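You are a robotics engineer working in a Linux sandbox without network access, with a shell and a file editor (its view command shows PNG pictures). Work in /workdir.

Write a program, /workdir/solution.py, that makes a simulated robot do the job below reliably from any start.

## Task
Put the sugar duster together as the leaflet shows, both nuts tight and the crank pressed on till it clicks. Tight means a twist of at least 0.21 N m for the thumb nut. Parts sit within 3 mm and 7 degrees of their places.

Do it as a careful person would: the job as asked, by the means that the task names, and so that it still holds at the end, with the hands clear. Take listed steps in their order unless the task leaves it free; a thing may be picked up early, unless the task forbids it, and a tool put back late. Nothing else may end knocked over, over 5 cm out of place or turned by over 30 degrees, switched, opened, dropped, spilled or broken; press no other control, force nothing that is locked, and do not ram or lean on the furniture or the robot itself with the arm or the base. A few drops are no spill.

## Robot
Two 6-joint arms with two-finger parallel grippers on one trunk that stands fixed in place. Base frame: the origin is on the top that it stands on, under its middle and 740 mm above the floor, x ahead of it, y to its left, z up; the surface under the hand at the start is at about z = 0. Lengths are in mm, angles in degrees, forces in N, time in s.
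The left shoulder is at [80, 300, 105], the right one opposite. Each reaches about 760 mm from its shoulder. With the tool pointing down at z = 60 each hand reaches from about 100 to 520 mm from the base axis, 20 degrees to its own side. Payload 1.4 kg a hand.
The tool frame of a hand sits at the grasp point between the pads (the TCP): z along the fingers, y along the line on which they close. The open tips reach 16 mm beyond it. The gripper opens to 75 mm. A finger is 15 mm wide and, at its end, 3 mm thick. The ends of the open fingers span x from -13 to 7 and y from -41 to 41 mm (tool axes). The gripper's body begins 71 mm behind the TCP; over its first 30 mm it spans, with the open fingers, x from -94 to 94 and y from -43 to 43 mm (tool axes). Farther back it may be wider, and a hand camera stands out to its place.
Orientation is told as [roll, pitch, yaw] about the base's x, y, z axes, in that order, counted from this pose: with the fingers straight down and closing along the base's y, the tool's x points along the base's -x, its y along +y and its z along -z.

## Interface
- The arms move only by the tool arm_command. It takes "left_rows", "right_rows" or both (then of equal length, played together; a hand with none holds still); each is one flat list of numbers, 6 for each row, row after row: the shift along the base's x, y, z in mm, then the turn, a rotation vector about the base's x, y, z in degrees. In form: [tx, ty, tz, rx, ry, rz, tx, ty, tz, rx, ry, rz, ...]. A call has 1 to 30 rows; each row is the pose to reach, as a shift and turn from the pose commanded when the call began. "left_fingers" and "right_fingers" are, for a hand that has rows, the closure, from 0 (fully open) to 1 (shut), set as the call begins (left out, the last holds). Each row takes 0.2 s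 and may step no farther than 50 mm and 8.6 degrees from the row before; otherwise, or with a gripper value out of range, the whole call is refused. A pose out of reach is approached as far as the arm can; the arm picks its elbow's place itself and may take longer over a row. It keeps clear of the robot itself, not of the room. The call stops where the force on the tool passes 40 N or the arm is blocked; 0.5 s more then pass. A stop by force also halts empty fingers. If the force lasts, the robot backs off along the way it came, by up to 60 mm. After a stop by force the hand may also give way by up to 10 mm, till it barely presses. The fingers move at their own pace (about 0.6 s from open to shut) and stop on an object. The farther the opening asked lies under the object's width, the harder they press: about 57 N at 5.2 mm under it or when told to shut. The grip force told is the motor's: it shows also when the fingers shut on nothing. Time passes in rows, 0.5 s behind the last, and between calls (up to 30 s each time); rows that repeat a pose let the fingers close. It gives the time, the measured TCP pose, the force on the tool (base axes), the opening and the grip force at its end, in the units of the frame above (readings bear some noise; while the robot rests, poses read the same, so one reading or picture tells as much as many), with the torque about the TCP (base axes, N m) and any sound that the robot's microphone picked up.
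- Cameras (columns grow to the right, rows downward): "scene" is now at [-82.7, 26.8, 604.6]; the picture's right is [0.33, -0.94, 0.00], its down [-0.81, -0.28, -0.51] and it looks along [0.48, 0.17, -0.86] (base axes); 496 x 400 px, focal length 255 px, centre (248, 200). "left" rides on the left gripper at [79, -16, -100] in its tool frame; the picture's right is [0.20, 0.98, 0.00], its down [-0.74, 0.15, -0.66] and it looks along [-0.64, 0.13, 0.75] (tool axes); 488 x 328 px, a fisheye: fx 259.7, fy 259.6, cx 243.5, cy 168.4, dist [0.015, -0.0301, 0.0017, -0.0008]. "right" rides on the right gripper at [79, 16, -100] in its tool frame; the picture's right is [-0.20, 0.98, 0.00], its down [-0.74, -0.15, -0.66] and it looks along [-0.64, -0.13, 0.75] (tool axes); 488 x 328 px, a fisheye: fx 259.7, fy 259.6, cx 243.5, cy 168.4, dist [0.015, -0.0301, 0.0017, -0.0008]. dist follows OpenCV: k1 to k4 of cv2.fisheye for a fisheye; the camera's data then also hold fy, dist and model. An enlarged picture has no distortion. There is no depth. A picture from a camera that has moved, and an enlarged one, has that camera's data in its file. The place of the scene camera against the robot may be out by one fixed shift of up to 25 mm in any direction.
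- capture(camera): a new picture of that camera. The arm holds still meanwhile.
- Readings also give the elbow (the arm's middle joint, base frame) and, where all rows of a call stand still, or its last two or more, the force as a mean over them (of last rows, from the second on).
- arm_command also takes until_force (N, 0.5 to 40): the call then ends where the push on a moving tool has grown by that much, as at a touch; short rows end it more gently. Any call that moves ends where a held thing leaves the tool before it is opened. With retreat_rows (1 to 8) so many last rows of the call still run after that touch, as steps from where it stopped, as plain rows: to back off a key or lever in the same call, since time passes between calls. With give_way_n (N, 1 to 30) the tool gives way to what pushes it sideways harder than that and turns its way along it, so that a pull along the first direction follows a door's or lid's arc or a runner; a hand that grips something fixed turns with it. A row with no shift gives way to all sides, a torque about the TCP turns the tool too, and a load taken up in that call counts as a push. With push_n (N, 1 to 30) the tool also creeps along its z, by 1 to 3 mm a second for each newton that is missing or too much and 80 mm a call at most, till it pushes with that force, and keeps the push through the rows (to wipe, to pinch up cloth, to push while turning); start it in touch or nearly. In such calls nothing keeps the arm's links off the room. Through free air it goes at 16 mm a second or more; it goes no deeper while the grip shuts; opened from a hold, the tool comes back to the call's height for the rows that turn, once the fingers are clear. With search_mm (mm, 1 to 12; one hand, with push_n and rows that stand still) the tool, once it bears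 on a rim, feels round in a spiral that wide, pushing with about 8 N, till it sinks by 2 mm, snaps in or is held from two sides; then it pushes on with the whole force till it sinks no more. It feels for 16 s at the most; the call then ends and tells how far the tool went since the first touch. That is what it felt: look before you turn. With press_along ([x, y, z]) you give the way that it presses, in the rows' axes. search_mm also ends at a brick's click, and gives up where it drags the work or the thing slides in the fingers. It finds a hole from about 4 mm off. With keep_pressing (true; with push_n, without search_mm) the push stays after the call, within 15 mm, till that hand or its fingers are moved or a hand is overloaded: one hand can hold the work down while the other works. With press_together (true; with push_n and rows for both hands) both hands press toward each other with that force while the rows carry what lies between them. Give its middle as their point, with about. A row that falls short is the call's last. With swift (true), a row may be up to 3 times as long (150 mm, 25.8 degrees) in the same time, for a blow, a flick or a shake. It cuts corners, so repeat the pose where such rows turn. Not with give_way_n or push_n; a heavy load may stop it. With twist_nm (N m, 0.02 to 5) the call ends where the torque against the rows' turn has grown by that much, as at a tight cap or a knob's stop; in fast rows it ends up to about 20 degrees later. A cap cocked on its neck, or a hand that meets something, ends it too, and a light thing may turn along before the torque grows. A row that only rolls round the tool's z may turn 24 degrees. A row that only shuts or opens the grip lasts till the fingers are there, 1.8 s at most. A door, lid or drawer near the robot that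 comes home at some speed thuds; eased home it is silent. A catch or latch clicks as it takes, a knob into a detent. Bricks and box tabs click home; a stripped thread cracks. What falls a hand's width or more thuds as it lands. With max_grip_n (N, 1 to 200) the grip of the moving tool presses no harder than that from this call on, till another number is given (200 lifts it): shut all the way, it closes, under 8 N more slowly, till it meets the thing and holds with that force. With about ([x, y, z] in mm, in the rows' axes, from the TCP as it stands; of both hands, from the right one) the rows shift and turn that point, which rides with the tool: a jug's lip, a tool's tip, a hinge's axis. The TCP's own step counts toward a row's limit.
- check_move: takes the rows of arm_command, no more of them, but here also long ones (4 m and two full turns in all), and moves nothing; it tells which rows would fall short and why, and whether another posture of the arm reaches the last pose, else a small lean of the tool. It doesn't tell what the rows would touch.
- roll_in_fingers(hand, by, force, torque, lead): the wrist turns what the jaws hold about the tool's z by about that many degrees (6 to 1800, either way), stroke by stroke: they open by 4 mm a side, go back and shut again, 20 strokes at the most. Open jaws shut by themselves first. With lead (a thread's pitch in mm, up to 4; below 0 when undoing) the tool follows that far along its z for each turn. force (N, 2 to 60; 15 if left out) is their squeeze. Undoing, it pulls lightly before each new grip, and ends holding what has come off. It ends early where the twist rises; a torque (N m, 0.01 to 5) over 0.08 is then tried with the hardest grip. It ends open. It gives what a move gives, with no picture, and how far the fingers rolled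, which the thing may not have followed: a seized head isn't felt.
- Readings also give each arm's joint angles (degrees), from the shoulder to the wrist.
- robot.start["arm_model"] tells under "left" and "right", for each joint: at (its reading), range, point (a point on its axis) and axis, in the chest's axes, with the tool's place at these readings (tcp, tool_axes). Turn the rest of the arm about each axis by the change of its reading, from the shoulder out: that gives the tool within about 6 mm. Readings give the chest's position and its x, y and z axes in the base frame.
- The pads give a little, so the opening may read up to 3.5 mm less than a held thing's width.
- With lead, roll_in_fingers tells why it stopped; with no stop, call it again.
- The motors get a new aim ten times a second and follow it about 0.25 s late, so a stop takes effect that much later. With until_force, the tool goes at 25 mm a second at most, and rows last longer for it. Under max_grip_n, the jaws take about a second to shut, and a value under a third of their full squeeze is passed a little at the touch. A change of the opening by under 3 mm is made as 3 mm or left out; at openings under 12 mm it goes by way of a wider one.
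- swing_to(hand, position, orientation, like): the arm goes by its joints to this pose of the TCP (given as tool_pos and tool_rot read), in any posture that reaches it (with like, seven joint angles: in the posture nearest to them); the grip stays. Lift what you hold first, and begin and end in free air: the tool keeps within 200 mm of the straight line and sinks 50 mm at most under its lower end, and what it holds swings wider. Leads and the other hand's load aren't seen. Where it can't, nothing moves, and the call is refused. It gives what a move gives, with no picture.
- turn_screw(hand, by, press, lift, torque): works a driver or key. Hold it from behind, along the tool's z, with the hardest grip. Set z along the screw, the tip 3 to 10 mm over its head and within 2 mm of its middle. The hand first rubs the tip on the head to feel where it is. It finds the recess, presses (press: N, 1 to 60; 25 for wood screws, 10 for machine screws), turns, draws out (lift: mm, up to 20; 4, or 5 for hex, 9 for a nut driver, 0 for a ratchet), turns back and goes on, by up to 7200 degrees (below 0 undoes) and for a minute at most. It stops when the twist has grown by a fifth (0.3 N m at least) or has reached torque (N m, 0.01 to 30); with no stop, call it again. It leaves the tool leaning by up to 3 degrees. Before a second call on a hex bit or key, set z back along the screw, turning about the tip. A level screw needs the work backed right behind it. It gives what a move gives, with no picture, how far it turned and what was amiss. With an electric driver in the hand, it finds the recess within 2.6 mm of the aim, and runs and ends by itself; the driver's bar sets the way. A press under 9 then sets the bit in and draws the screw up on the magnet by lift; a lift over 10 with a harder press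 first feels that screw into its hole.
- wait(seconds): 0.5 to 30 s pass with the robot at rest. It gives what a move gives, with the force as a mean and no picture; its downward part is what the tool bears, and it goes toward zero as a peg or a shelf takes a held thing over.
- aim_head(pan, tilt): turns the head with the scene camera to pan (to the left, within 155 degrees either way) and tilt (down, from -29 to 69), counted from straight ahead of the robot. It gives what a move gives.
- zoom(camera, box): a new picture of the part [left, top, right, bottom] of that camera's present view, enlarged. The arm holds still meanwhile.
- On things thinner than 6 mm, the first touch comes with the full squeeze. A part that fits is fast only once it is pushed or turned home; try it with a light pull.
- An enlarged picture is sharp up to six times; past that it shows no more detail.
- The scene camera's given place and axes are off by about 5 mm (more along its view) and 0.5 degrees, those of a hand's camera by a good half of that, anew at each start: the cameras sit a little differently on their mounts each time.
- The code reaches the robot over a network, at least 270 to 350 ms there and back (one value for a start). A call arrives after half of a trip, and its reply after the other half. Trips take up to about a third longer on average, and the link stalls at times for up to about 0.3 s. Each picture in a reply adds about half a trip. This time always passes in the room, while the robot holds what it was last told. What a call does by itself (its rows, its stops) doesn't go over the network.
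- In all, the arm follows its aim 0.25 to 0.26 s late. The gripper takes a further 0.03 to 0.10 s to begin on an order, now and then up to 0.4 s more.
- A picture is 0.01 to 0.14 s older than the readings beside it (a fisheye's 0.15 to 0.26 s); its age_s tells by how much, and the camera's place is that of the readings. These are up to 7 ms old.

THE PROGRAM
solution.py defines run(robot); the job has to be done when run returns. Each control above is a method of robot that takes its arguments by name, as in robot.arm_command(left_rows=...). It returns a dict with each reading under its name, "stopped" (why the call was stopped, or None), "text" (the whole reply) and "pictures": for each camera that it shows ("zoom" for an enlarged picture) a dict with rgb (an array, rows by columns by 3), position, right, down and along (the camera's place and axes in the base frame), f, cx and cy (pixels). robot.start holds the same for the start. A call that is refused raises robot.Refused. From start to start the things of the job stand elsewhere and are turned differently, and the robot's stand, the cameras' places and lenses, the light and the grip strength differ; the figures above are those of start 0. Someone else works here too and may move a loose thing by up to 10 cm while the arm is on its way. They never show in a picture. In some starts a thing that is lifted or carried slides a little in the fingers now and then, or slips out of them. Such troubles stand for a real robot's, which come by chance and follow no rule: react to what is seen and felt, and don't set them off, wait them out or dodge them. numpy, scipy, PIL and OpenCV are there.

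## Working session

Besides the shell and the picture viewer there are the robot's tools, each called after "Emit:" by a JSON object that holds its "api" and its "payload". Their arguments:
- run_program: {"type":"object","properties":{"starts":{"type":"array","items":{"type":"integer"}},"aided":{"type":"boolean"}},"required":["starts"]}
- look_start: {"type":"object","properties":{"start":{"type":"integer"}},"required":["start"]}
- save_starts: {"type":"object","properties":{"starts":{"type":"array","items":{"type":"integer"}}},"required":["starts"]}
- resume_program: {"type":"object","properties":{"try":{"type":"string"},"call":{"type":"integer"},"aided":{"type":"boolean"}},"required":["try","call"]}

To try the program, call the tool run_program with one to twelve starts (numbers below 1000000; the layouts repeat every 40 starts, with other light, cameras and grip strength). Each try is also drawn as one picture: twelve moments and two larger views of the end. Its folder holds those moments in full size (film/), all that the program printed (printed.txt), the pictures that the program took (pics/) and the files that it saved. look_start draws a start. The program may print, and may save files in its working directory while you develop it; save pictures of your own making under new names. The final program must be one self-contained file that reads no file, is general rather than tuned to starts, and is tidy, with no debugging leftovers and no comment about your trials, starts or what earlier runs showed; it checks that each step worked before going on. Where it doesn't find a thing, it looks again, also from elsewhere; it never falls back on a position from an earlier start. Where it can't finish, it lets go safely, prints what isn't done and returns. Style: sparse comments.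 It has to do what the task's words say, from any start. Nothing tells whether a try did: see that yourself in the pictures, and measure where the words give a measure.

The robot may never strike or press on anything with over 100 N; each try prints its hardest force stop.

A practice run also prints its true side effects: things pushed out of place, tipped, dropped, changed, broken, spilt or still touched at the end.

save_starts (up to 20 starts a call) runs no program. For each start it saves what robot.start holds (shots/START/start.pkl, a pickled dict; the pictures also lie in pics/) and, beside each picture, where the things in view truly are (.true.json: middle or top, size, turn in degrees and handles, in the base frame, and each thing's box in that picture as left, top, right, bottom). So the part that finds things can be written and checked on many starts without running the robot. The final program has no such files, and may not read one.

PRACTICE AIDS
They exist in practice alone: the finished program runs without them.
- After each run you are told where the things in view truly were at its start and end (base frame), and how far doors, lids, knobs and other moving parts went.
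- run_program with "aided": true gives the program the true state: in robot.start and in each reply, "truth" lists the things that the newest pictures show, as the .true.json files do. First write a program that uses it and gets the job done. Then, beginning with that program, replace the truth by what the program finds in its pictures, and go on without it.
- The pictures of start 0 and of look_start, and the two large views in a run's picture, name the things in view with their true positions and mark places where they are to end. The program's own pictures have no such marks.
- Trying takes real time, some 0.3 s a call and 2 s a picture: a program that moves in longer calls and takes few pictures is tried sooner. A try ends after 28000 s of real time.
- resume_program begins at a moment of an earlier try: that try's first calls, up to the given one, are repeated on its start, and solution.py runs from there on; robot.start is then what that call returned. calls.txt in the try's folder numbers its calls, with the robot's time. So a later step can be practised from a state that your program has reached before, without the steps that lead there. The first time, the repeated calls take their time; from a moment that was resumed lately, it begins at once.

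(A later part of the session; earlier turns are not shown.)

```bash
cd /workdir; cat src/a_math.py src/b_shape.py src/c_vision.py
```

```text
"""Assembles the sugar duster in the order of its leaflet. Lengths are in mm, angles in degrees."""
import itertools
from contextlib import suppress
from dataclasses import dataclass, field

import cv2
import numpy as np
from scipy.spatial import ConvexHull
from scipy.spatial.transform import Rotation

inv, norm = np.linalg.inv, np.linalg.norm


class Trouble(Exception):
    """A step did not work out."""


# ---------------------------------------------------------------- poses

def turn(axis, angle):
    c, s = np.cos(np.radians(angle)), np.sin(np.radians(angle))
    i, j = (axis + 1) % 3, (axis + 2) % 3
    R = np.eye(3)
    R[i, i], R[i, j], R[j, i], R[j, j] = c, -s, s, c
    return R


def pose(p=(0, 0, 0), R=np.eye(3)):
    T = np.eye(4)
    T[:3, :3], T[:3, 3] = R, p
    return T


def upright(x, y, z, yaw=0):
    return pose((x, y, z), turn(2, yaw))


def raised(T, height):
    return pose((0, 0, height)) @ T


def spun(T, angle):
    return T @ upright(0, 0, 0, angle)


def facing_away(T):
    return T if T[:2, 0] @ T[:2, 3] > 0 else spun(T, 180)


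def apply(T, P):
    return np.asarray(P, float) @ T[:3, :3].T + T[:3, 3]


def expm(x):
    return pose(x[:3], cv2.Rodrigues(np.radians(x[3:], dtype=float))[0])


def logm(T):
    return np.r_[T[:3, 3], Rotation.from_matrix(T[:3, :3]).as_rotvec(degrees=True)]


def yaw_of(T):
    return np.degrees(np.arctan2(T[1, 0] - T[0, 1], T[0, 0] + T[1, 1]))


def lean_of(T):
    return np.degrees(np.arccos(np.clip(T[2, 2], -1, 1)))


def wrap(angle, period=360):
    return (angle + period / 2) % period - period / 2


def spread(*sigmas):
    return np.diag(np.square(sigmas, dtype=float))


def axes(right, down, along):
    U, _, V = np.linalg.svd(np.array([right, down, along]).T)
    return U @ V


# ---------------------------------------------------------------- shapes

class Cylinder:
    def __init__(self, r, z0, z1, at=(0, 0)):
        self.r, self.z0, self.z1, self.at = r, z0, z1, np.array(at)

    def span(self, P, D):
        Q = P[:, :2] - self.at
        a, b = (D[:, :2] ** 2).sum(1) + 1e-12, (Q * D[:, :2]).sum(1)
        w = np.sqrt(np.maximum(b * b - a * ((Q * Q).sum(1) - self.r ** 2), 0))
        t = (np.array([self.z0, self.z1]) - P[:, 2:]) / (D[:, 2:] + 1e-12)
        return np.maximum((-b - w) / a, t.min(1)), np.minimum((-b + w) / a, t.max(1))

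    def distance(self, P):
        side = np.hypot(P[:, 0] - self.at[0], P[:, 1] - self.at[1]) - self.r
        end = np.maximum(self.z0 - P[:, 2], P[:, 2] - self.z1)
        return np.where((side > 0) & (end > 0), np.hypot(side, end), np.maximum(side, end))


class Hull:
    def __init__(self, corners):
        planes = np.unique(ConvexHull(corners).equations.round(6), axis=0)
        self.normals, self.offsets = planes[:, :3], planes[:, 3]

    def span(self, P, D):
        rate = D @ self.normals.T + 1e-12
        t = -(P @ self.normals.T + self.offsets) / rate
        return np.where(rate < 0, t, -1e9).max(1), np.where(rate > 0, t, 1e9).min(1)

    def distance(self, P):
        return (P @ self.normals.T + self.offsets).max(1)


def corners(hx, hy, z, at=(0, 0), yaw=0):
    return (np.array([[-hx, -hy, z], [hx, -hy, z], [hx, hy, z], [-hx, hy, z]]) + [*at, 0]) @ turn(2, yaw).T


def square(half, z):
    ends = corners(half, half, z)
    return np.linspace(ends, np.roll(ends, 1, 0), 16, endpoint=False).reshape(-1, 3)


def block(hx, hy, z0, z1, at=(0, 0), yaw=0):
    return Hull(np.r_[corners(hx, hy, z0, at, yaw), corners(hx, hy, z1, at, yaw)])


class Shape:
    """Solids that block sight and motion, and the edges that show in a picture."""

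    def __init__(self, solids=()):
        self.solids, self.lines, self.circles, self.cones = list(solids), [], [], []

    def solid(self, body, hole=None):
        self.solids.append((body, hole))
        return self

    def tube(self, r, z0, z1, bore=0, at=(0, 0)):
        return self.solid(Cylinder(r, z0, z1, at), Cylinder(bore, z0 - 99, z1 + 99, at) if bore else None)

    def lathe(self, *profile, at=(0, 0), smooth=False):
        """Edges of a turned face, given as (radius, height) pairs; it has a contour where it rises."""
        self.circles += [(*at, z, r, 0) for r, z in (profile[::len(profile) - 1] if smooth else profile)]
        self.cones += [(*at, *a, *b) for a, b in zip(profile, profile[1:]) if b[1] - a[1] > 2]
        return self

    def wire(self, r, z, half):
        self.circles += [(0, 0, z, r, half), (0, 0, z, r, -half)]
        return self

    def loop(self, points):
        self.lines += zip(points, np.roll(points, 1, 0))
        return self

    def box(self, hx, hy, z0, z1, at=(0, 0), yaw=0, bore=0):
        low, high = corners(hx, hy, z0, at, yaw), corners(hx, hy, z1, at, yaw)
        self.lines += zip(low, high)
        if bore:
            self.loop(corners(bore, bore, z1, at, yaw))
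        hole = block(bore, bore, z0 - 99, z1 + 99, at, yaw) if bore else None
        return self.loop(high).solid(Hull(np.r_[low, high]), hole)

    def outline(self, eye, step):
        """Points along the edges as seen from the eye, and the edges' directions there."""
        lines, P, D = list(self.lines), [np.zeros((0, 3))], [np.zeros((0, 3))]
        for x, y, r0, z0, r1, z1 in self.cones:
            level = r0 + (r1 - r0) * (eye[2] - z0) / (z1 - z0)
            half = np.arccos(np.clip(level / (np.hypot(eye[0] - x, eye[1] - y) + 1e-9), -1, 1))
            for a in np.arctan2(eye[1] - y, eye[0] - x) + np.array([-half, half]):
                lines.append([np.array([x + r * np.cos(a), y + r * np.sin(a), z]) for r, z in ((r0, z0), (r1, z1))])
        for a, b in lines:
            n = max(2, int(norm(b - a) / step))
            P.append(a + (b - a) * (np.arange(n)[:, None] + .5) / n)
            D.append(np.tile((b - a) / norm(b - a), (n, 1)))
        for x, y, z, r, half in self.circles:
            t = np.linspace(0, 2 * np.pi, max(8, int(2 * np.pi * r / step)), endpoint=False)
            P.append(np.c_[x + r * np.cos(t), y + r * np.sin(t), z + 0 * t])
            D.append(np.c_[-np.sin(t), np.cos(t), 0 * t])
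            if half:
                sideways = np.cross(D[-1], eye - P[-1])
                P[-1] += np.sign(half) * max(abs(half), .27 * step) * sideways / norm(sideways, axis=1)[:, None]
        return np.vstack(P), np.vstack(D)

    def hides(self, eye, P):
        reach = norm(eye - P, axis=1)
        D = (eye - P) / reach[:, None]
        hidden = np.zeros(len(P), bool)
        for body, hole in self.solids:
            a, b = body.span(P, D)
            a, b = np.maximum(a, 0), np.minimum(b, reach)
            depth = b - a
            if hole:
                c, d = hole.span(P, D)
                depth -= np.maximum(0, np.minimum(b, d) - np.maximum(a, c))
            hidden |= depth > .4
        return hidden

    def seen(self, eye, step):
        P, D = self.outline(eye, step)
        shown = ~self.hides(eye, P)
        return P[shown], D[shown]

    def distance(self, P):
        return np.min([np.maximum(body.distance(P), -hole.distance(P)) if hole else body.distance(P)
                       for body, hole in self.solids], axis=0)


# ---------------------------------------------------------------- fitting shapes to pictures

class View:
    """A pinhole picture, taken from the camera pose T."""

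    def __init__(self, picture, T):
        self.rgb, self.f, self.T = np.asarray(picture['rgb']), picture['f'], T
        self.centre = np.array([picture['cx'], picture['cy']]) - .5
        self.size = np.array(self.rgb.shape[1::-1])
        self.image = cv2.GaussianBlur(self.rgb.astype(np.float32), (0, 0), .8)
        self.gx = cv2.Sobel(self.image, -1, 1, 0, scale=1 / 8)
        self.gy = cv2.Sobel(self.image, -1, 0, 1, scale=1 / 8)
        self.maps, self.colours = None, None

    def pixels(self, P):
        C = (P - self.T[:3, 3]) @ self.T[:3, :3]
        return C[..., :2] / np.maximum(C[..., 2:], 1) * self.f + self.centre

    def ground(self, u, z):
        rays = np.c_[(u - self.centre) / self.f, np.ones(len(u))] @ self.T[:3, :3].T
        return self.T[:3, 3] + rays * (z - self.T[2, 3]) / np.minimum(rays[:, 2:], -1e-6)

    def inside(self, u, border=3):
        return ((u > border) & (u < self.size - 1 - border)).all(-1)

    def across(self, P, D):
        u = self.pixels(P)
        t = self.pixels(P + .05 * D) - u
        return u, np.c_[-t[:, 1], t[:, 0]] / (norm(t, axis=1)[:, None] + 1e-12)

    def lookup(self, table, u, outside, *layer):
        shown = self.inside(u, 0)
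        u = np.where(shown[..., None], u + .5, 0).astype(int)
        return np.where(shown, table[(*layer, u[..., 1], u[..., 0])], outside)

    def directions(self, P, D):
        n = self.across(P, D)[1]
        return np.round(np.arctan2(n[:, 1], n[:, 0]) * 8 / np.pi).astype(int) % 8

    def painted(self, colour):
        if self.colours is None:
            r, g, b = np.log(self.image + 8).transpose(2, 0, 1)
            red, yellow = (r - g > .5) & (b - g < .3), (b - g < -.42) & (r - g <= .5) & (r - g > -.1)
            plain, light = ~red & ~yellow & (r - g > -.17) & (b - g < .3), g - np.median(g)
            self.colours = dict(red=red, yellow=yellow, plain=plain, dark=plain & (light < -.2), pale=plain & (light > 0))
        return self.colours[colour]

    def tints(self, P):
        """The colours at these points, with little weight on their brightness."""
        u = np.clip(self.pixels(P) + .5, 0, self.size - 1).astype(int)
        r, g, b = np.log(self.image[u[:, 1], u[:, 0]] + 8).T
        return np.c_[r - g, b - g, .1 * g]

    def edge_maps(self):
        """Distance to the nearest edge, for each of eight edge directions."""
        if self.maps is None:
            angle, strength = slopes(self.gx, self.gy)
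            dx, dy = ((16 * strength * f(angle)).astype(np.int16) for f in (np.cos, np.sin))
            edge = cv2.Canny(dx, dy, 30, 60, L2gradient=True) > 0
            alike = [edge & (np.abs(np.cos(angle - k * np.pi / 8)) > .94) for k in range(8)]
            self.maps = np.array([cv2.distanceTransform((~a).astype(np.uint8), cv2.DIST_L2, 3) for a in alike])
        return self.maps

    def edges_near(self, u, n, reach):
        """Offsets along n and strengths of the three best edges at each point."""
        steps = np.arange(-reach - 1, reach + 1.01, .5)
        X, Y = ((u[:, i, None] + n[:, i, None] * steps).astype(np.float32) for i in (0, 1))
        gx, gy = (cv2.remap(g, X, Y, cv2.INTER_CUBIC) for g in (self.gx, self.gy))
        nx, ny = n[:, 0, None, None], n[:, 1, None, None]
        a, along = np.sqrt(((gx * nx + gy * ny) ** 2).mean(2)), np.sqrt(((gy * nx - gx * ny) ** 2).mean(2))
        m = a[:, 1:-1]
        peak = np.where((m > a[:, :-2]) & (m >= a[:, 2:]) & (m > 1.2) & (along[:, 1:-1] < .5 * m + .3), m, 0)
        i, k = np.arange(len(u))[:, None], np.argsort(-peak, axis=1)[:, :3]
        bend = np.minimum(a[i, k] - 2 * a[i, k + 1] + a[i, k + 2], -1e-6)
        return np.where(peak[i, k] > 0, steps[k + 1] + .25 * (a[i, k] - a[i, k + 2]) / bend, 1e3), peak[i, k]


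def slopes(gx, gy):
    xx, yy, xy = (gx * gx).mean(2), (gy * gy).mean(2), (gx * gy).mean(2)
    return .5 * np.arctan2(2 * xy, xx - yy), np.sqrt((xx + yy) / 2 + np.hypot((xx - yy) / 2, xy))


@dataclass
class Match:
    T: np.ndarray
    share: float = 0.
    count: int = 0
    information: np.ndarray = None


class Fit:
    """Finds the pose T of a rigid group of (shape, pose in the group) behind (shape, world pose) covers."""

    def __init__(self, view, group, T, cov, covers=()):
        self.view, self.group, self.prior, self.cov, self.covers = view, group, T, cov, list(covers)
        self.weight = inv(cov)

    def visible(self, T, spacing):
        eye = self.view.T[:3, 3]
        step = spacing * norm(eye - T[:3, 3]) / self.view.f
        parts = [(shape.outline(apply(inv(T @ S), eye), step), S) for shape, S in self.group]
        P = np.vstack([apply(S, p) for (p, _), S in parts])
        D = np.vstack([d @ S[:3, :3].T for (_, d), S in parts])
        W = apply(T, P)
        keep = np.flatnonzero(self.view.inside(self.view.pixels(W)))
        for shape, S in [(shape, T @ S) for shape, S in self.group] + self.covers:
            S = inv(S)
            keep = keep[~shape.hides(apply(S, eye), apply(S, W[keep]))]
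        return P[keep], D[keep]

    def search(self, seed):
        T, view, rng = self.prior, self.view, np.random.default_rng(seed)
        P, D = self.visible(T, 5)
        if len(P) < 12:
            return T
        some = rng.permutation(len(P))[:160]
        P, D = P[some], D[some]
        way = view.directions(apply(T, P), D @ T[:3, :3].T)
        best, cov = np.zeros((1, 6)), self.cov
        for cap in (24, 14, 9, 6, 4, 3):
            X = np.r_[best, rng.multivariate_normal(best[:10].mean(0), cov, 1200 if len(best) == 1 else 400)]
            R = T[:3, :3] @ Rotation.from_rotvec(X[:, 3:], degrees=True).as_matrix()
            u = view.pixels(P @ R.transpose(0, 2, 1) + apply(T, X[:, :3])[:, None])
            miss = np.minimum(view.lookup(view.edge_maps(), u, .7 * cap, way) / cap, 1)
            best = X[np.argsort(miss.mean(1) + .002 * ((X @ self.weight) * X).sum(1))[:24]]
            cov = 1.3 * np.cov(best.T) + 1e-3 * self.cov
        return T @ expm(best[0])

    def refine(self, T):
        view = self.view
        slack = max(1, .25 * view.f / norm(view.T[:3, 3] - T[:3, 3]))
        for reach, sigma in ((6, 3), (4, 1.5), (3, .8 * slack), (1 + slack, .6 * slack)):
            P, D = self.visible(T, 4)
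            if len(P) < 12:
                return Match(T)
            u, n = view.across(apply(T, P), D @ T[:3, :3].T)
            offsets, strengths = view.edges_near(u, n, reach)
            rows = np.arange(len(P))
            for _ in range(4):
                E = offsets - ((view.pixels(apply(T, P)) - u) * n).sum(1)[:, None]
                W = np.minimum(strengths / 6, 1) / (1 + (E / sigma) ** 2) ** 2
                e, w = E[rows, W.argmax(1)], .2 * W.max(1)
                S = inv(view.T) @ T
                C = apply(S, P)
                g = np.c_[n, -(n * C[:, :2]).sum(1) / C[:, 2]] * view.f / C[:, 2:] @ S[:3, :3]
                J = np.c_[g, np.radians(np.cross(P, g))]
                H = (J.T * w) @ J
                T = T @ expm(np.linalg.solve(H + self.weight, (J.T * w) @ e + self.weight @ logm(inv(T) @ self.prior)))
        return Match(T, np.mean(np.abs(e) < slack), len(P), H)

    def best(self, enough=.75, tries=3):
        found = []
        for seed in range(tries):
            found.append(self.refine(self.search(seed)))
            if found[-1].share > enough:
                break
        return max(found, key=lambda match: match.share * min(match.count, 40))
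```

```bash
cd /workdir; cat src/d_parts.py src/e_arm.py
```

```text
# ---------------------------------------------------------------- the kit

@dataclass
class Grip:
    """The fingers close on this width round a point of the part, their lowest corner at its height."""
    at: tuple
    width: float
    azimuths: tuple = (0,)
    price: float = 0

    def tool(self, azimuth, tilt):
        x = .5 + tilt / 12
        rise = max((corner - x) * np.sin(np.radians(tilt)) for corner in (-5, 6.5))
        return pose(np.add(self.at, [0, 0, rise]), tool_axes(azimuth, tilt)) @ pose((-x, 0, -16))


@dataclass(eq=False)
class Kind:
    """A sort of part. Its frame is under the middle of its foot; a symmetry of 0 means round."""
    name: str
    shape: Shape
    radius: float
    height: float
    paint: list
    grips: list = field(default_factory=list)
    symmetry: float = 0
    squeeze: float = 200
    flats: bool = False  # the jaws set it square
    squash: float = 0  # the share of its width that it gives in the grip
    swivel: float = 0  # how far it may have turned unseen

    def yaw_doubt(self, doubt):
        return max(doubt, self.swivel) if self.symmetry else .01


@dataclass(eq=False)
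class Thing:
    kind: Kind
    T: np.ndarray

    def item(self):
        return self.kind.shape, self.T

    def distance(self, P):
        return self.kind.shape.distance(apply(inv(self.T), P))

    def box(self, border=0):
        r = self.kind.radius + border
        t = np.radians(np.arange(0, 360, 45))
        return apply(self.T, [(r * np.cos(a), r * np.sin(a), z) for a in t for z in (0, self.kind.height)])


SPAN = 98


def base_shape():
    shape = Shape().solid(block(124.7, 74.65, 0, 13.4)).loop(corners(124.7, 74.65, 13.4))
    shape.tube(4, 14, 38).lathe((4, 14), (4, 37), (3, 38))
    for x in (-SPAN, SPAN):
        shape.box(13.85, 13.85, 14, 44, (x, 0), bore=8.3)
    return shape


def ring_shape():
    return Shape().tube(16, 0, 9, 5.45).lathe((16, 0), (16, 9), (5.45, 9), (4.45, 8))


def pan_shape():
    return (Shape().tube(61, 0, 4).tube(62.4, 6, 14, 62).tube(65.7, 19, 20, 64.4).tube(10, 0, 22)
            .lathe((61, 0), (66, 20), (64.4, 20), (60.5, 4), (10, 4), (10, 22), (8, 24)))


def grid_shape():
    shape = Shape().tube(16, 0, 26, 11.5).lathe((16, 0), (16, 26), (11.5, 26)).tube(57, 7.7, 7.75, 55)
    for r in np.linspace(23.5, 56, 5):
        shape.wire(r, 7.75, .6)
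    return shape


def column_shape():
    return Shape().box(8, 8, 2, 105).loop(corners(8, 8, 2)).tube(2.9, 105, 123).lathe((2.9, 105), (2.9, 123), (2, 124))


def bridge_shape(r=31.9, bore=22.2, half=13, length=112, hole=3.9):
    shape = Shape().tube(r, 0, 10, bore).lathe((r, 0), (r, 10), (bore, 10), (bore, 0))
    for s in (-1, 1):
        shape.solid(block((length - 26) / 2, half, 0, 10, (s * (length + 26) / 2, 0))).lathe((hole, 10), at=(s * SPAN, 0))
        for z in (0, 10):
            edge = np.array([(s * x, y, z) for x, y in ((30, -half), (length, -half), (length, half), (30, half))])
            shape.lines += zip(edge, edge[1:])
    return shape


def nut_shape():
    return Shape().tube(7.7, 0, 4).tube(14.2, 4, 14, 3.35).lathe((7.7, 0), (7.7, 4), (14.2, 4), (14.2, 14), (3.35, 14))


def collar_shape(cup=24.4, floor=19):
    return (Shape().tube(21, 2, 16, 17).tube(28, 16, floor, 17).tube(28, floor, 30, cup)
            .lathe((19.1, 0), (21, 2), (21, 16), (28, 16), (28, 30), (cup, 30), (cup, floor), (17, floor)))


def tube_shape():
    return Shape().tube(24, 1, 52, 21).lathe((24, 1), (24, 52), (21, 52), (21, 0))


def cup_shape(bore=17.7, body=20.5, under=46, low=1):
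    return (Shape().tube(body, low, under, bore).tube(27, under, 55, bore)
            .lathe((body, low), (body, under), (27, under), (27, 55), (bore, 55)))


def paddle_shape(r=17, fin=14.2, half=1.3, shaft=4, shoulder=78, tip=3):
    shape = Shape().tube(shaft, 0, shoulder).tube(tip, shoulder, 89)
    shape.lathe((shaft, fin), (shaft, shoulder), (tip, shoulder), (tip, 87.8), (1.8, 89))
    for yaw in range(0, 360, 60):
        shape.box((r - 4) / 2, half, 0, fin, ((r + 4) / 2, 0), yaw)
    return shape


def lid_shape():
    return (Shape().tube(17.3, 1, 6, 7.4).tube(27, 6, 16, 7.4)
            .lathe((17.3, 1), (17.3, 6), (27, 6), (27, 16), (7.4, 16)))


def bush_shape():
    return Shape().tube(7, .8, 10, 4.3).tube(12, 10, 20, 4.3).lathe((7, .8), (7, 10), (12, 10), (12, 20), (4.3, 20))


def crank_shape(knob=(45.8, 0)):
    return (Shape().tube(11, 0, 15.2).tube(9, 15, 17.1).lathe((11, 0), (11, 15.2), (9.1, 17.1))
            .box(21.6, 5.75, 0, 7.5, (30.6, 0)).loop(corners(21.6, 5.75, 0, (30.6, 0)))
            .tube(5.9, 7.5, 30, at=knob).tube(7.5, 22, 26, at=knob).lathe((6, 7.5), (8, 25.5), (6, 30), at=knob, smooth=True))


def tray_shape(hx, hy):
    return Shape().solid(block(hx, hy, 0, 12), block(hx - 7, hy - 7, -9, 99)).loop(corners(hx, hy, 12.1))


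def room_shape():
    """The leaflet and the walls, as they stand behind and beside the hopper tray."""
    leaflet = Hull([(x, y, z) for y in (-262, 166) for x, z in ((168, 0), (215, 300), (360, 0), (360, 300))])
    return Shape().solid(leaflet).solid(block(200, 1500, 0, 900, (555, 0))).solid(block(1500, 200, 0, 900, (0, -525)))


def dabs(colour, r, z, at=(0, 0)):
    t = np.radians(np.arange(20, 360, 45))
    return [(colour, np.c_[at[0] + r * np.cos(t), at[1] + r * np.sin(t), z + 0 * t])]


def askew(*angles, ends=(0,)):
    return tuple({end + side * a for end in ends for a in angles for side in (-1, 1)})


BASE = Kind('base', base_shape(), 146, 44, [('pale', corners(110, 60, 14)), ('pale', corners(50, 45, 14))], symmetry=180)
RING = Kind('bearing ring', ring_shape(), 16, 9, dabs('pale', 11, 9), [Grip((0, 0, 1.5), 32)])
PAN = Kind('catch pan', pan_shape(), 66, 24, dabs('plain', 35, 4), [Grip((0, 0, 7), 20)])
GRID = Kind('wire grid', grid_shape(), 57, 26, dabs('red', 13.5, 26), [Grip((0, 0, 11), 32)])
COLUMN = Kind('column', column_shape(), 12, 124, dabs('plain', 4, 70), [Grip((0, 0, 78), 16)], 90, flats=True)
BRIDGE = Kind('bridge', bridge_shape(), 113, 10, dabs('red', 27, 10) + [('red', corners(80, 7, 10))],
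              [Grip((0, 0, -1), 64, askew(0, 20, 33, 43)), Grip((0, 0, 2), 64, askew(0, 20, 33, 43), 4)], 180)
NUT = Kind('thumb nut', nut_shape(), 14, 14, dabs('yellow', 9, 14), [Grip((0, 0, 2.5), 28)])
COLLAR = Kind('spout collar', collar_shape(), 28, 30, dabs('dark', 25, 28), [Grip((0, 0, 19.5), 56)])
TUBE = Kind('hopper tube', tube_shape(), 24, 52, dabs('plain', 22.5, 52), [Grip((0, 0, 28), 48)])
CUP = Kind('sieve cup', cup_shape(), 27, 55, dabs('yellow', 22, 55), [Grip((0, 0, 47), 54)], squeeze=20, squash=.02)
PADDLE = Kind('paddle', paddle_shape(), 17, 89, dabs('plain', 2, 40), [Grip((0, 0, 60), 8, (0, -15, 15, 30))], 60)
LID = Kind('lid', lid_shape(), 27, 16, dabs('red', 18, 16), [Grip((0, 0, 9), 54)])
BUSH = Kind('bush', bush_shape(), 12, 20, dabs('yellow', 8.5, 20), [Grip((0, 0, 13), 24)])
CRANK = Kind('crank', crank_shape(), 53, 30, dabs('dark', 6, 17) + dabs('red', 3, 24, (46, 0)),
             [Grip((0, 0, 3), 22, askew(0, 14, ends=(0, 180))), Grip((0, 0, 9), 22, askew(28, 40, ends=(0, 180)), 2),
              Grip((0, 0, 9.5), 22, askew(55, 75, ends=(0, 180)), 9)], 360, swivel=9)

HOLDER = Kind('holder', Shape().box(14.5, 14.5, 0, 20, bore=9).loop(corners(14.5, 14.5, 0)), 21, 20, [], symmetry=90)
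HOPPER_TRAY = Kind('hopper tray', tray_shape(160, 135).solid(block(17, 4, 0, 12, (118, 70))).solid(
    block(17, 4, 0, 12, (118, -70))), 210, 13, [], symmetry=180)
PAN_TRAY = Kind('pan tray', tray_shape(160, 145), 216, 13, [], symmetry=180)
TRAY_SIZES = {HOPPER_TRAY: (160, 135), PAN_TRAY: (160, 145)}
ROOM = Kind('room', room_shape(), 2000, 900, [])
POST = Kind('post', Shape().tube(54, 0, 70).tube(44, 0, 700), 50, 700, [])
SHOULDER = Kind('shoulder', Shape().tube(52, 0, 150).solid(block(38, 102, 0, 21)), 110, 150, [])


# ---------------------------------------------------------------- the arms

DOWN = np.diag([-1., 1, -1])
LOWEST, HIGHEST = np.array([-148, -88, 22, -88, 2, -118]), np.array([173, 118, 175, 88, 178, 118])
STIFFNESS = np.radians([80, 80, 80, 10, 10, 10])  # N m per degree
# A joint trails its aim by a lag, give or take its friction: in degrees, and in degrees per N m of its load.
LAG, LAG_RATE = np.array([0, 0, .5, 0, 0, 0]), np.array([0, -.03, -.125, -.12, -.65, 0])
FRICTION, FRICTION_RATE = np.array([.36, .3, .3, .5, .58, .6]), np.array([0, .12, .11, .42, .85, 0])
LEAST_STEP = np.array([.18, .45, .35, .25, .2, .22])
SCATTER = np.array([.06, .1, .12, .1, .07, .07])  # of the place where a joint stops
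BENDING = np.array([0, .035, .1, .26, 1.4, 0])  # degrees per N m between motor and link
# Unknown at the start: the joints' zeros, the place of the arm's root and that of its camera.
ARM_ERRORS = np.array([1.5, .8, 1, 3.5, 3, 3.5, 10, 6, 4, .5, .7, .01, 1.8, 1.8, 1.8, .25, .25, .25])
TIP = np.array([.5, 0, 16])


def tool_axes(azimuth, tilt):
    return turn(2, azimuth) @ turn(1, -tilt) @ DOWN


def finger(side, growth=0):
    rings = ((16, -5, 3), (-40, -62, 19), (-62, -97, 25))
    return np.array([(x, side * y, z + growth) for z, back, thick in rings
                     for x in (back - growth, 6.5 + growth) for y in (-growth / 2, thick + growth)])


FINGERS = {side: Shape().solid(Hull(finger(side, 1.5))) for side in (-1, 1)}


class Arm:
    """One arm. Joint angles q are as read; poses T are true ones, by way of the fitted errors."""

    def __init__(self, robot, hand):
        self.robot, self.hand = robot, hand
        s = self.side = 1 if hand == 'left' else -1
        self.root = pose((60, 300 * s, 0))
        self.mount = pose((78.3, -16.2 * s, -99.6),
                          axes([.203 * s, .979, 0], [-.739, .153 * s, -.656], [-.643, .133 * s, .755]))
        self.lens = robot.start['pictures'][hand]
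        self.errors, self.sag, self.way = np.zeros(len(ARM_ERRORS)), np.zeros(6), np.zeros(6)
        self.note(robot.start)
        self.aim, self.stop, self.adrift = self.q, '', False

    def chain(self, q):
        s = self.side
        A = turn(2, -s * q[0])
        B, C, D = (A @ turn(1, a) for a in (q[1], q[1] + q[2] - 90, q[1] + q[2] + q[3] - 180))
        E = D @ turn(0, s * (q[4] - 90))
        F = E @ turn(2, s * q[5])
        points = np.cumsum([self.root[:3, 3] + [0, 0, 105], 20 * A[:, 0], 264 * B[:, 2], C @ [245, 0, 60],
                            -74 * D[:, 2], np.zeros(3)], axis=0)
        hinges = np.array([-s * A[:, 2], A[:, 1], A[:, 1], A[:, 1], s * D[:, 0], s * E[:, 2]])
        return pose(points[5] + F @ [-44.05, 0, -166.27], F @ DOWN), points, hinges

    def solve(self, T):
        s, F = self.side, T[:3, :3] @ DOWN
        wrist = T[:3, 3] + F @ [44.05, 0, 166.27] - self.root[:3, 3] - [0, 0, 105]
        heading = np.degrees(np.arctan2(wrist[1], wrist[0]))
        G = turn(2, -heading) @ F
        pitch, forearm = np.arctan2(G[0, 2], G[2, 2]), np.hypot(245, 60)
        x, z = np.hypot(*wrist[:2]) - 20 + 74 * np.sin(pitch), wrist[2] + 74 * np.cos(pitch)
        bend = np.arccos(np.clip((x * x + z * z - 264 ** 2 - forearm ** 2) / (2 * 264 * forearm), -1, 1))
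        q2 = np.arctan2(x, z) - np.arctan2(forearm * np.sin(bend), 264 + forearm * np.cos(bend))
        q3 = bend + np.arctan2(60, 245)
        return np.degrees([np.radians(-s * heading), q2, q3, pitch + np.pi - q2 - q3,
                           np.pi / 2 - s * np.arcsin(np.clip(G[1, 2], -1, 1)), s * np.arctan2(G[1, 0], G[1, 1])])

    def torques(self, q):
        T, P, hinges = self.chain(q)
        centres = np.r_[(P[:4] + P[1:5]) / 2, [P[4], P[4] + 70 * T[:3, 2]]]
        masses = np.array([0, 1, 1, .4, .4, .7])
        levers = np.array([masses[j:] @ (centres[j:] - P[j]) for j in range(6)])
        return 9.81e-3 * (levers[:, 0] * hinges[:, 1] - levers[:, 1] * hinges[:, 0])

    def droop(self, q):
        return BENDING * self.torques(q)

    def aim_for(self, q, way=0):
        """What to command for the joints to come to rest at q, each coming that way."""
        torques = self.torques(q)
        return q + self.sag + LAG + LAG_RATE * torques + way * (FRICTION + FRICTION_RATE * np.abs(torques))

    def tool(self, q=None, errors=None):
        q, errors = self.q if q is None else q, self.errors if errors is None else errors
        return self.root @ expm(errors[6:12]) @ inv(self.root) @ self.chain(q + errors[:6] + self.droop(q))[0]

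    def camera(self, q=None, errors=None):
        return self.tool(q, errors) @ self.mount @ expm((self.errors if errors is None else errors)[12:])

    def joints(self, T, exact=True):
        q = self.solve(self.root @ inv(self.root @ expm(self.errors[6:12])) @ T) - self.errors[:6]
        return q - self.droop(q) if exact else q

    def leeway(self, q):
        """Degrees to spare before a joint ends, or the wrist comes over the first axis."""
        wrist = 20 + np.array([264, 252, 74]) @ np.sin(np.radians(np.cumsum(q[1:4]) - [0, 13.8, 0]))
        return min((q - LOWEST).min(), (HIGHEST - q).min(), (wrist - 40) / 4)

    def note(self, reply):
        R = Rotation.from_euler('xyz', reply[self.hand + '_tool_rot'], degrees=True).as_matrix() @ DOWN
        T, angles = pose(reply[self.hand + '_tool_pos'], R), np.delete(reply[self.hand + '_joint angles'], 2)
        read, P, hinges = self.chain(angles)
        J = np.r_[np.radians(np.cross(hinges, T[:3, 3] - P)).T, hinges.T, 2.5 * np.eye(6)]
        gap = np.r_[(T - read)[:3, 3], logm(T @ inv(read))[3:], np.zeros(6)]
        self.q = angles + np.linalg.lstsq(J, gap, rcond=None)[0]
        self.opening, self.reply = reply[self.hand + '_opening'], reply
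        self.force = np.array(reply[self.hand + '_wrist_force'])
        self.torque = np.array(reply[self.hand + '_wrist_torque'])

    def anchor(self):
        """Makes the robot's commanded pose the aim again, which a stop leaves a little off."""
        T = self.chain(self.aim)[0]
        angles = Rotation.from_matrix(T[:3, :3] @ DOWN).as_euler('xyz', degrees=True)
        with suppress(self.robot.Refused):
            self.note(self.robot.swing_to(hand=self.hand, position=T[:3, 3].tolist(), orientation=angles.tolist(),
                                          like=np.insert(self.aim, 2, 0).tolist()))
            self.sag, self.adrift = np.zeros(6), False
        log('anchor', self.adrift, self.aim - self.q, self.reply['time_s'])

    def send(self, aims, opening=None, **options):
        """Commands the joint angles one row each, with more rows where a step is too long."""
        path = [self.aim]
        for q in aims:
            step = logm(inv(self.chain(path[-1])[0]) @ self.chain(q)[0])
            n = 1 + int(max(norm(step[:3]) / 44, norm(step[3:]) / 7.6))
            path += list(np.linspace(path[-1], q, n + 1)[1:])
        if opening is not None:
            options[self.hand + '_fingers'] = float(np.clip(1 - opening / 75, 0, 1))
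        for i in range(1, len(path), 30):
            start, rows = self.chain(self.aim)[0], []
            for q in path[i:i + 30]:
                T = self.chain(q)[0]
                rows += [*(T - start)[:3, 3].tolist(), *logm(T @ inv(start))[3:].tolist()]
            try:
                self.note(self.robot.arm_command(**{self.hand + '_rows': rows}, **options))
            except self.robot.Refused as refusal:
                raise Trouble(f'a move was refused: {refusal}')
            self.stop = self.reply['stopped'] or 'out of reach' * ('out of reach' in self.reply['text'])
            self.aim = self.q if self.stop else q
            if self.stop:
                self.adrift = True
                raise Trouble(f'the {self.hand} arm stopped: {self.stop}')

    def follow(self, path, hold=1, learn=True, **options):
        """Moves through the joint angles, leading each joint by its friction lag."""
        aims, last, moved = [], self.q, np.zeros(6)
        for q in path:
            moved = np.where((q - last) * moved < 0, 0, moved) + q - last
            self.way, last = np.where(np.abs(moved) > .15, np.sign(moved), self.way), q
            aims.append(np.clip(self.aim_for(q, self.way), LOWEST + 2, HIGHEST - 2))
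        self.send(aims + aims[-1:] * hold, **options)
        if learn:
            self.sag += np.where(np.abs(moved) > 1, .3 * np.clip(last - self.q, -.5, .5) - .2 * self.sag, 0)

    def slide(self, T, pace=8, **options):
        """Moves the tool in a straight line, by the pace in each row."""
        start = self.tool()
        step = logm(inv(start) @ T)
        n = 1 + int(max(norm(step[:3]), 5 * norm(step[3:])) / pace)
        self.follow([self.joints(start @ expm(step * (i + 1) / n)) for i in range(n)], **options)

    def rates(self, point):
        """How far a point that rides with the tool moves and turns for a degree of each joint."""
        _, P, hinges = self.chain(self.q + self.errors[:6])
        return np.r_[np.radians(np.cross(hinges, point - self.errors[6:9] - P)).T, hinges.T]

    def miss(self, G, goal):
        T = self.tool() @ G
        return np.r_[(goal - T)[:3, 3], logm(goal @ inv(T))[3:]]

    def jog(self, step):
        way = np.sign(step)
        self.send([self.aim_for(self.q + share * step, way) for share in (.5, 1, 1)])
        self.way = np.where(way, way, self.way)

    def nudge(self, G, goal, weights):
        """One step of the tool's frame G toward the goal, by those joints that can make it cleanly."""
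        J, miss = weights @ self.rates(goal[:3, 3]), weights @ self.miss(G, goal)
        least, step, q = miss @ miss, np.zeros(6), self.q
        for used in itertools.product((0, 1), repeat=6):
            trial = np.linalg.lstsq(J * used, miss, rcond=None)[0] * used
            trial = np.sign(trial) * np.maximum(np.abs(trial), LEAST_STEP)
            scatter = SCATTER * used * np.where(trial * self.way < 0, 1.2, 1) * norm(J, axis=0)
            cost = np.sum((miss - J @ trial) ** 2) + scatter @ scatter + .03 * sum(used)
            if cost < least:
                least, step = cost, trial
        if step.any():
            self.jog(step)
            log('     nudge', step, 'got', self.q - q, 'miss', self.miss(G, goal))
            self.sag += (step != 0) * .35 * np.clip(q + step - self.q, -.4, .4)
        return step.any()

    def approach(self, G, goal, weights, tries=3):
        for _ in range(tries):
            if not self.nudge(G, goal, np.diag(weights)):
                break

    def line_up(self, G, goal, weights, height=5):
        """Hovers at about that height, just where the shoulder alone would lower the frame G to the goal."""
        arc = self.rates(goal[:3, 3])[:, 1]
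        arc /= arc[2]
        over = pose(goal[:3, 3] + height * arc[:3], expm(height * arc)[:3, :3] @ goal[:3, :3])
        off_arc = np.eye(6) - np.outer(arc * [1, 1, 0, 1, 1, 1], np.eye(6)[2])
        for _ in range(14):
            if not self.nudge(G, over, np.diag(weights) @ off_arc):
                break
        log('  over gate', off_arc @ self.miss(G, over), _)

    def dip(self, G, goal):
        """Goes down to the goal's height by the shoulder alone, so that only the depth is in doubt."""
        self.jog(np.eye(6)[1] * max(self.miss(G, goal)[2] / self.rates(goal[:3, 3])[2, 1], LEAST_STEP[1]))

    def lead(self, point, force, way=(0, 0, -1)):
        """The joints' lead that makes the point press that way with the force."""
        return force * np.degrees(way @ self.rates(point)[:3]) / 1000 / STIFFNESS

    def shake(self, aim, size):
        """Goes to the aim, with the wrist circling round it less and less, which takes the friction out."""
        t = np.arange(12) * np.pi / 2.5
        swings = np.c_[np.zeros((len(t), 3)), np.cos(t), 1.2 * np.sin(t), 2 * np.cos(t + .8)] * np.linspace(1, .4, len(t))[:, None]
        self.send([*(aim + size * swings), aim] if size else [aim] * 3)

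    def grip(self, opening, **options):
        self.send([self.aim] * 2, opening=opening, **options)

    def relax(self, opening):
        self.send([self.aim_for(self.q)] * 2, opening=opening, max_grip_n=200)

    def fingers(self):
        T = self.tool()
        return [(shape, T @ pose((0, side * self.opening / 2, 0))) for side, shape in FINGERS.items()]

    def look(self, points, border=.06):
        """An enlarged picture that takes in the points."""
        T, lens = self.camera(), self.lens
        C = apply(inv(T), points)
        u = np.clip(C[:, :2] / np.maximum(C[:, 2:], 1), [-1.2, -1.15], [1.2, 1.15])
        middle, half = (u.min(0) + u.max(0)) / 2, np.ptp(u, axis=0).max() / 2 + border
        ends = middle + [[-half, 0], [half, 0]]
        ends *= (np.arctan(norm(ends, axis=1)) / norm(ends, axis=1))[:, None]
        (left, a), (right, b) = np.clip(ends * lens['f'] + [lens['cx'], lens['cy']], 0, [488, 326])
        box = [int(min(left, 448)), int((a + b) / 2), int(max(right, 40)), int((a + b) / 2) + 2]
        return View(self.robot.zoom(camera=self.hand, box=box)['pictures']['zoom'], T)
```

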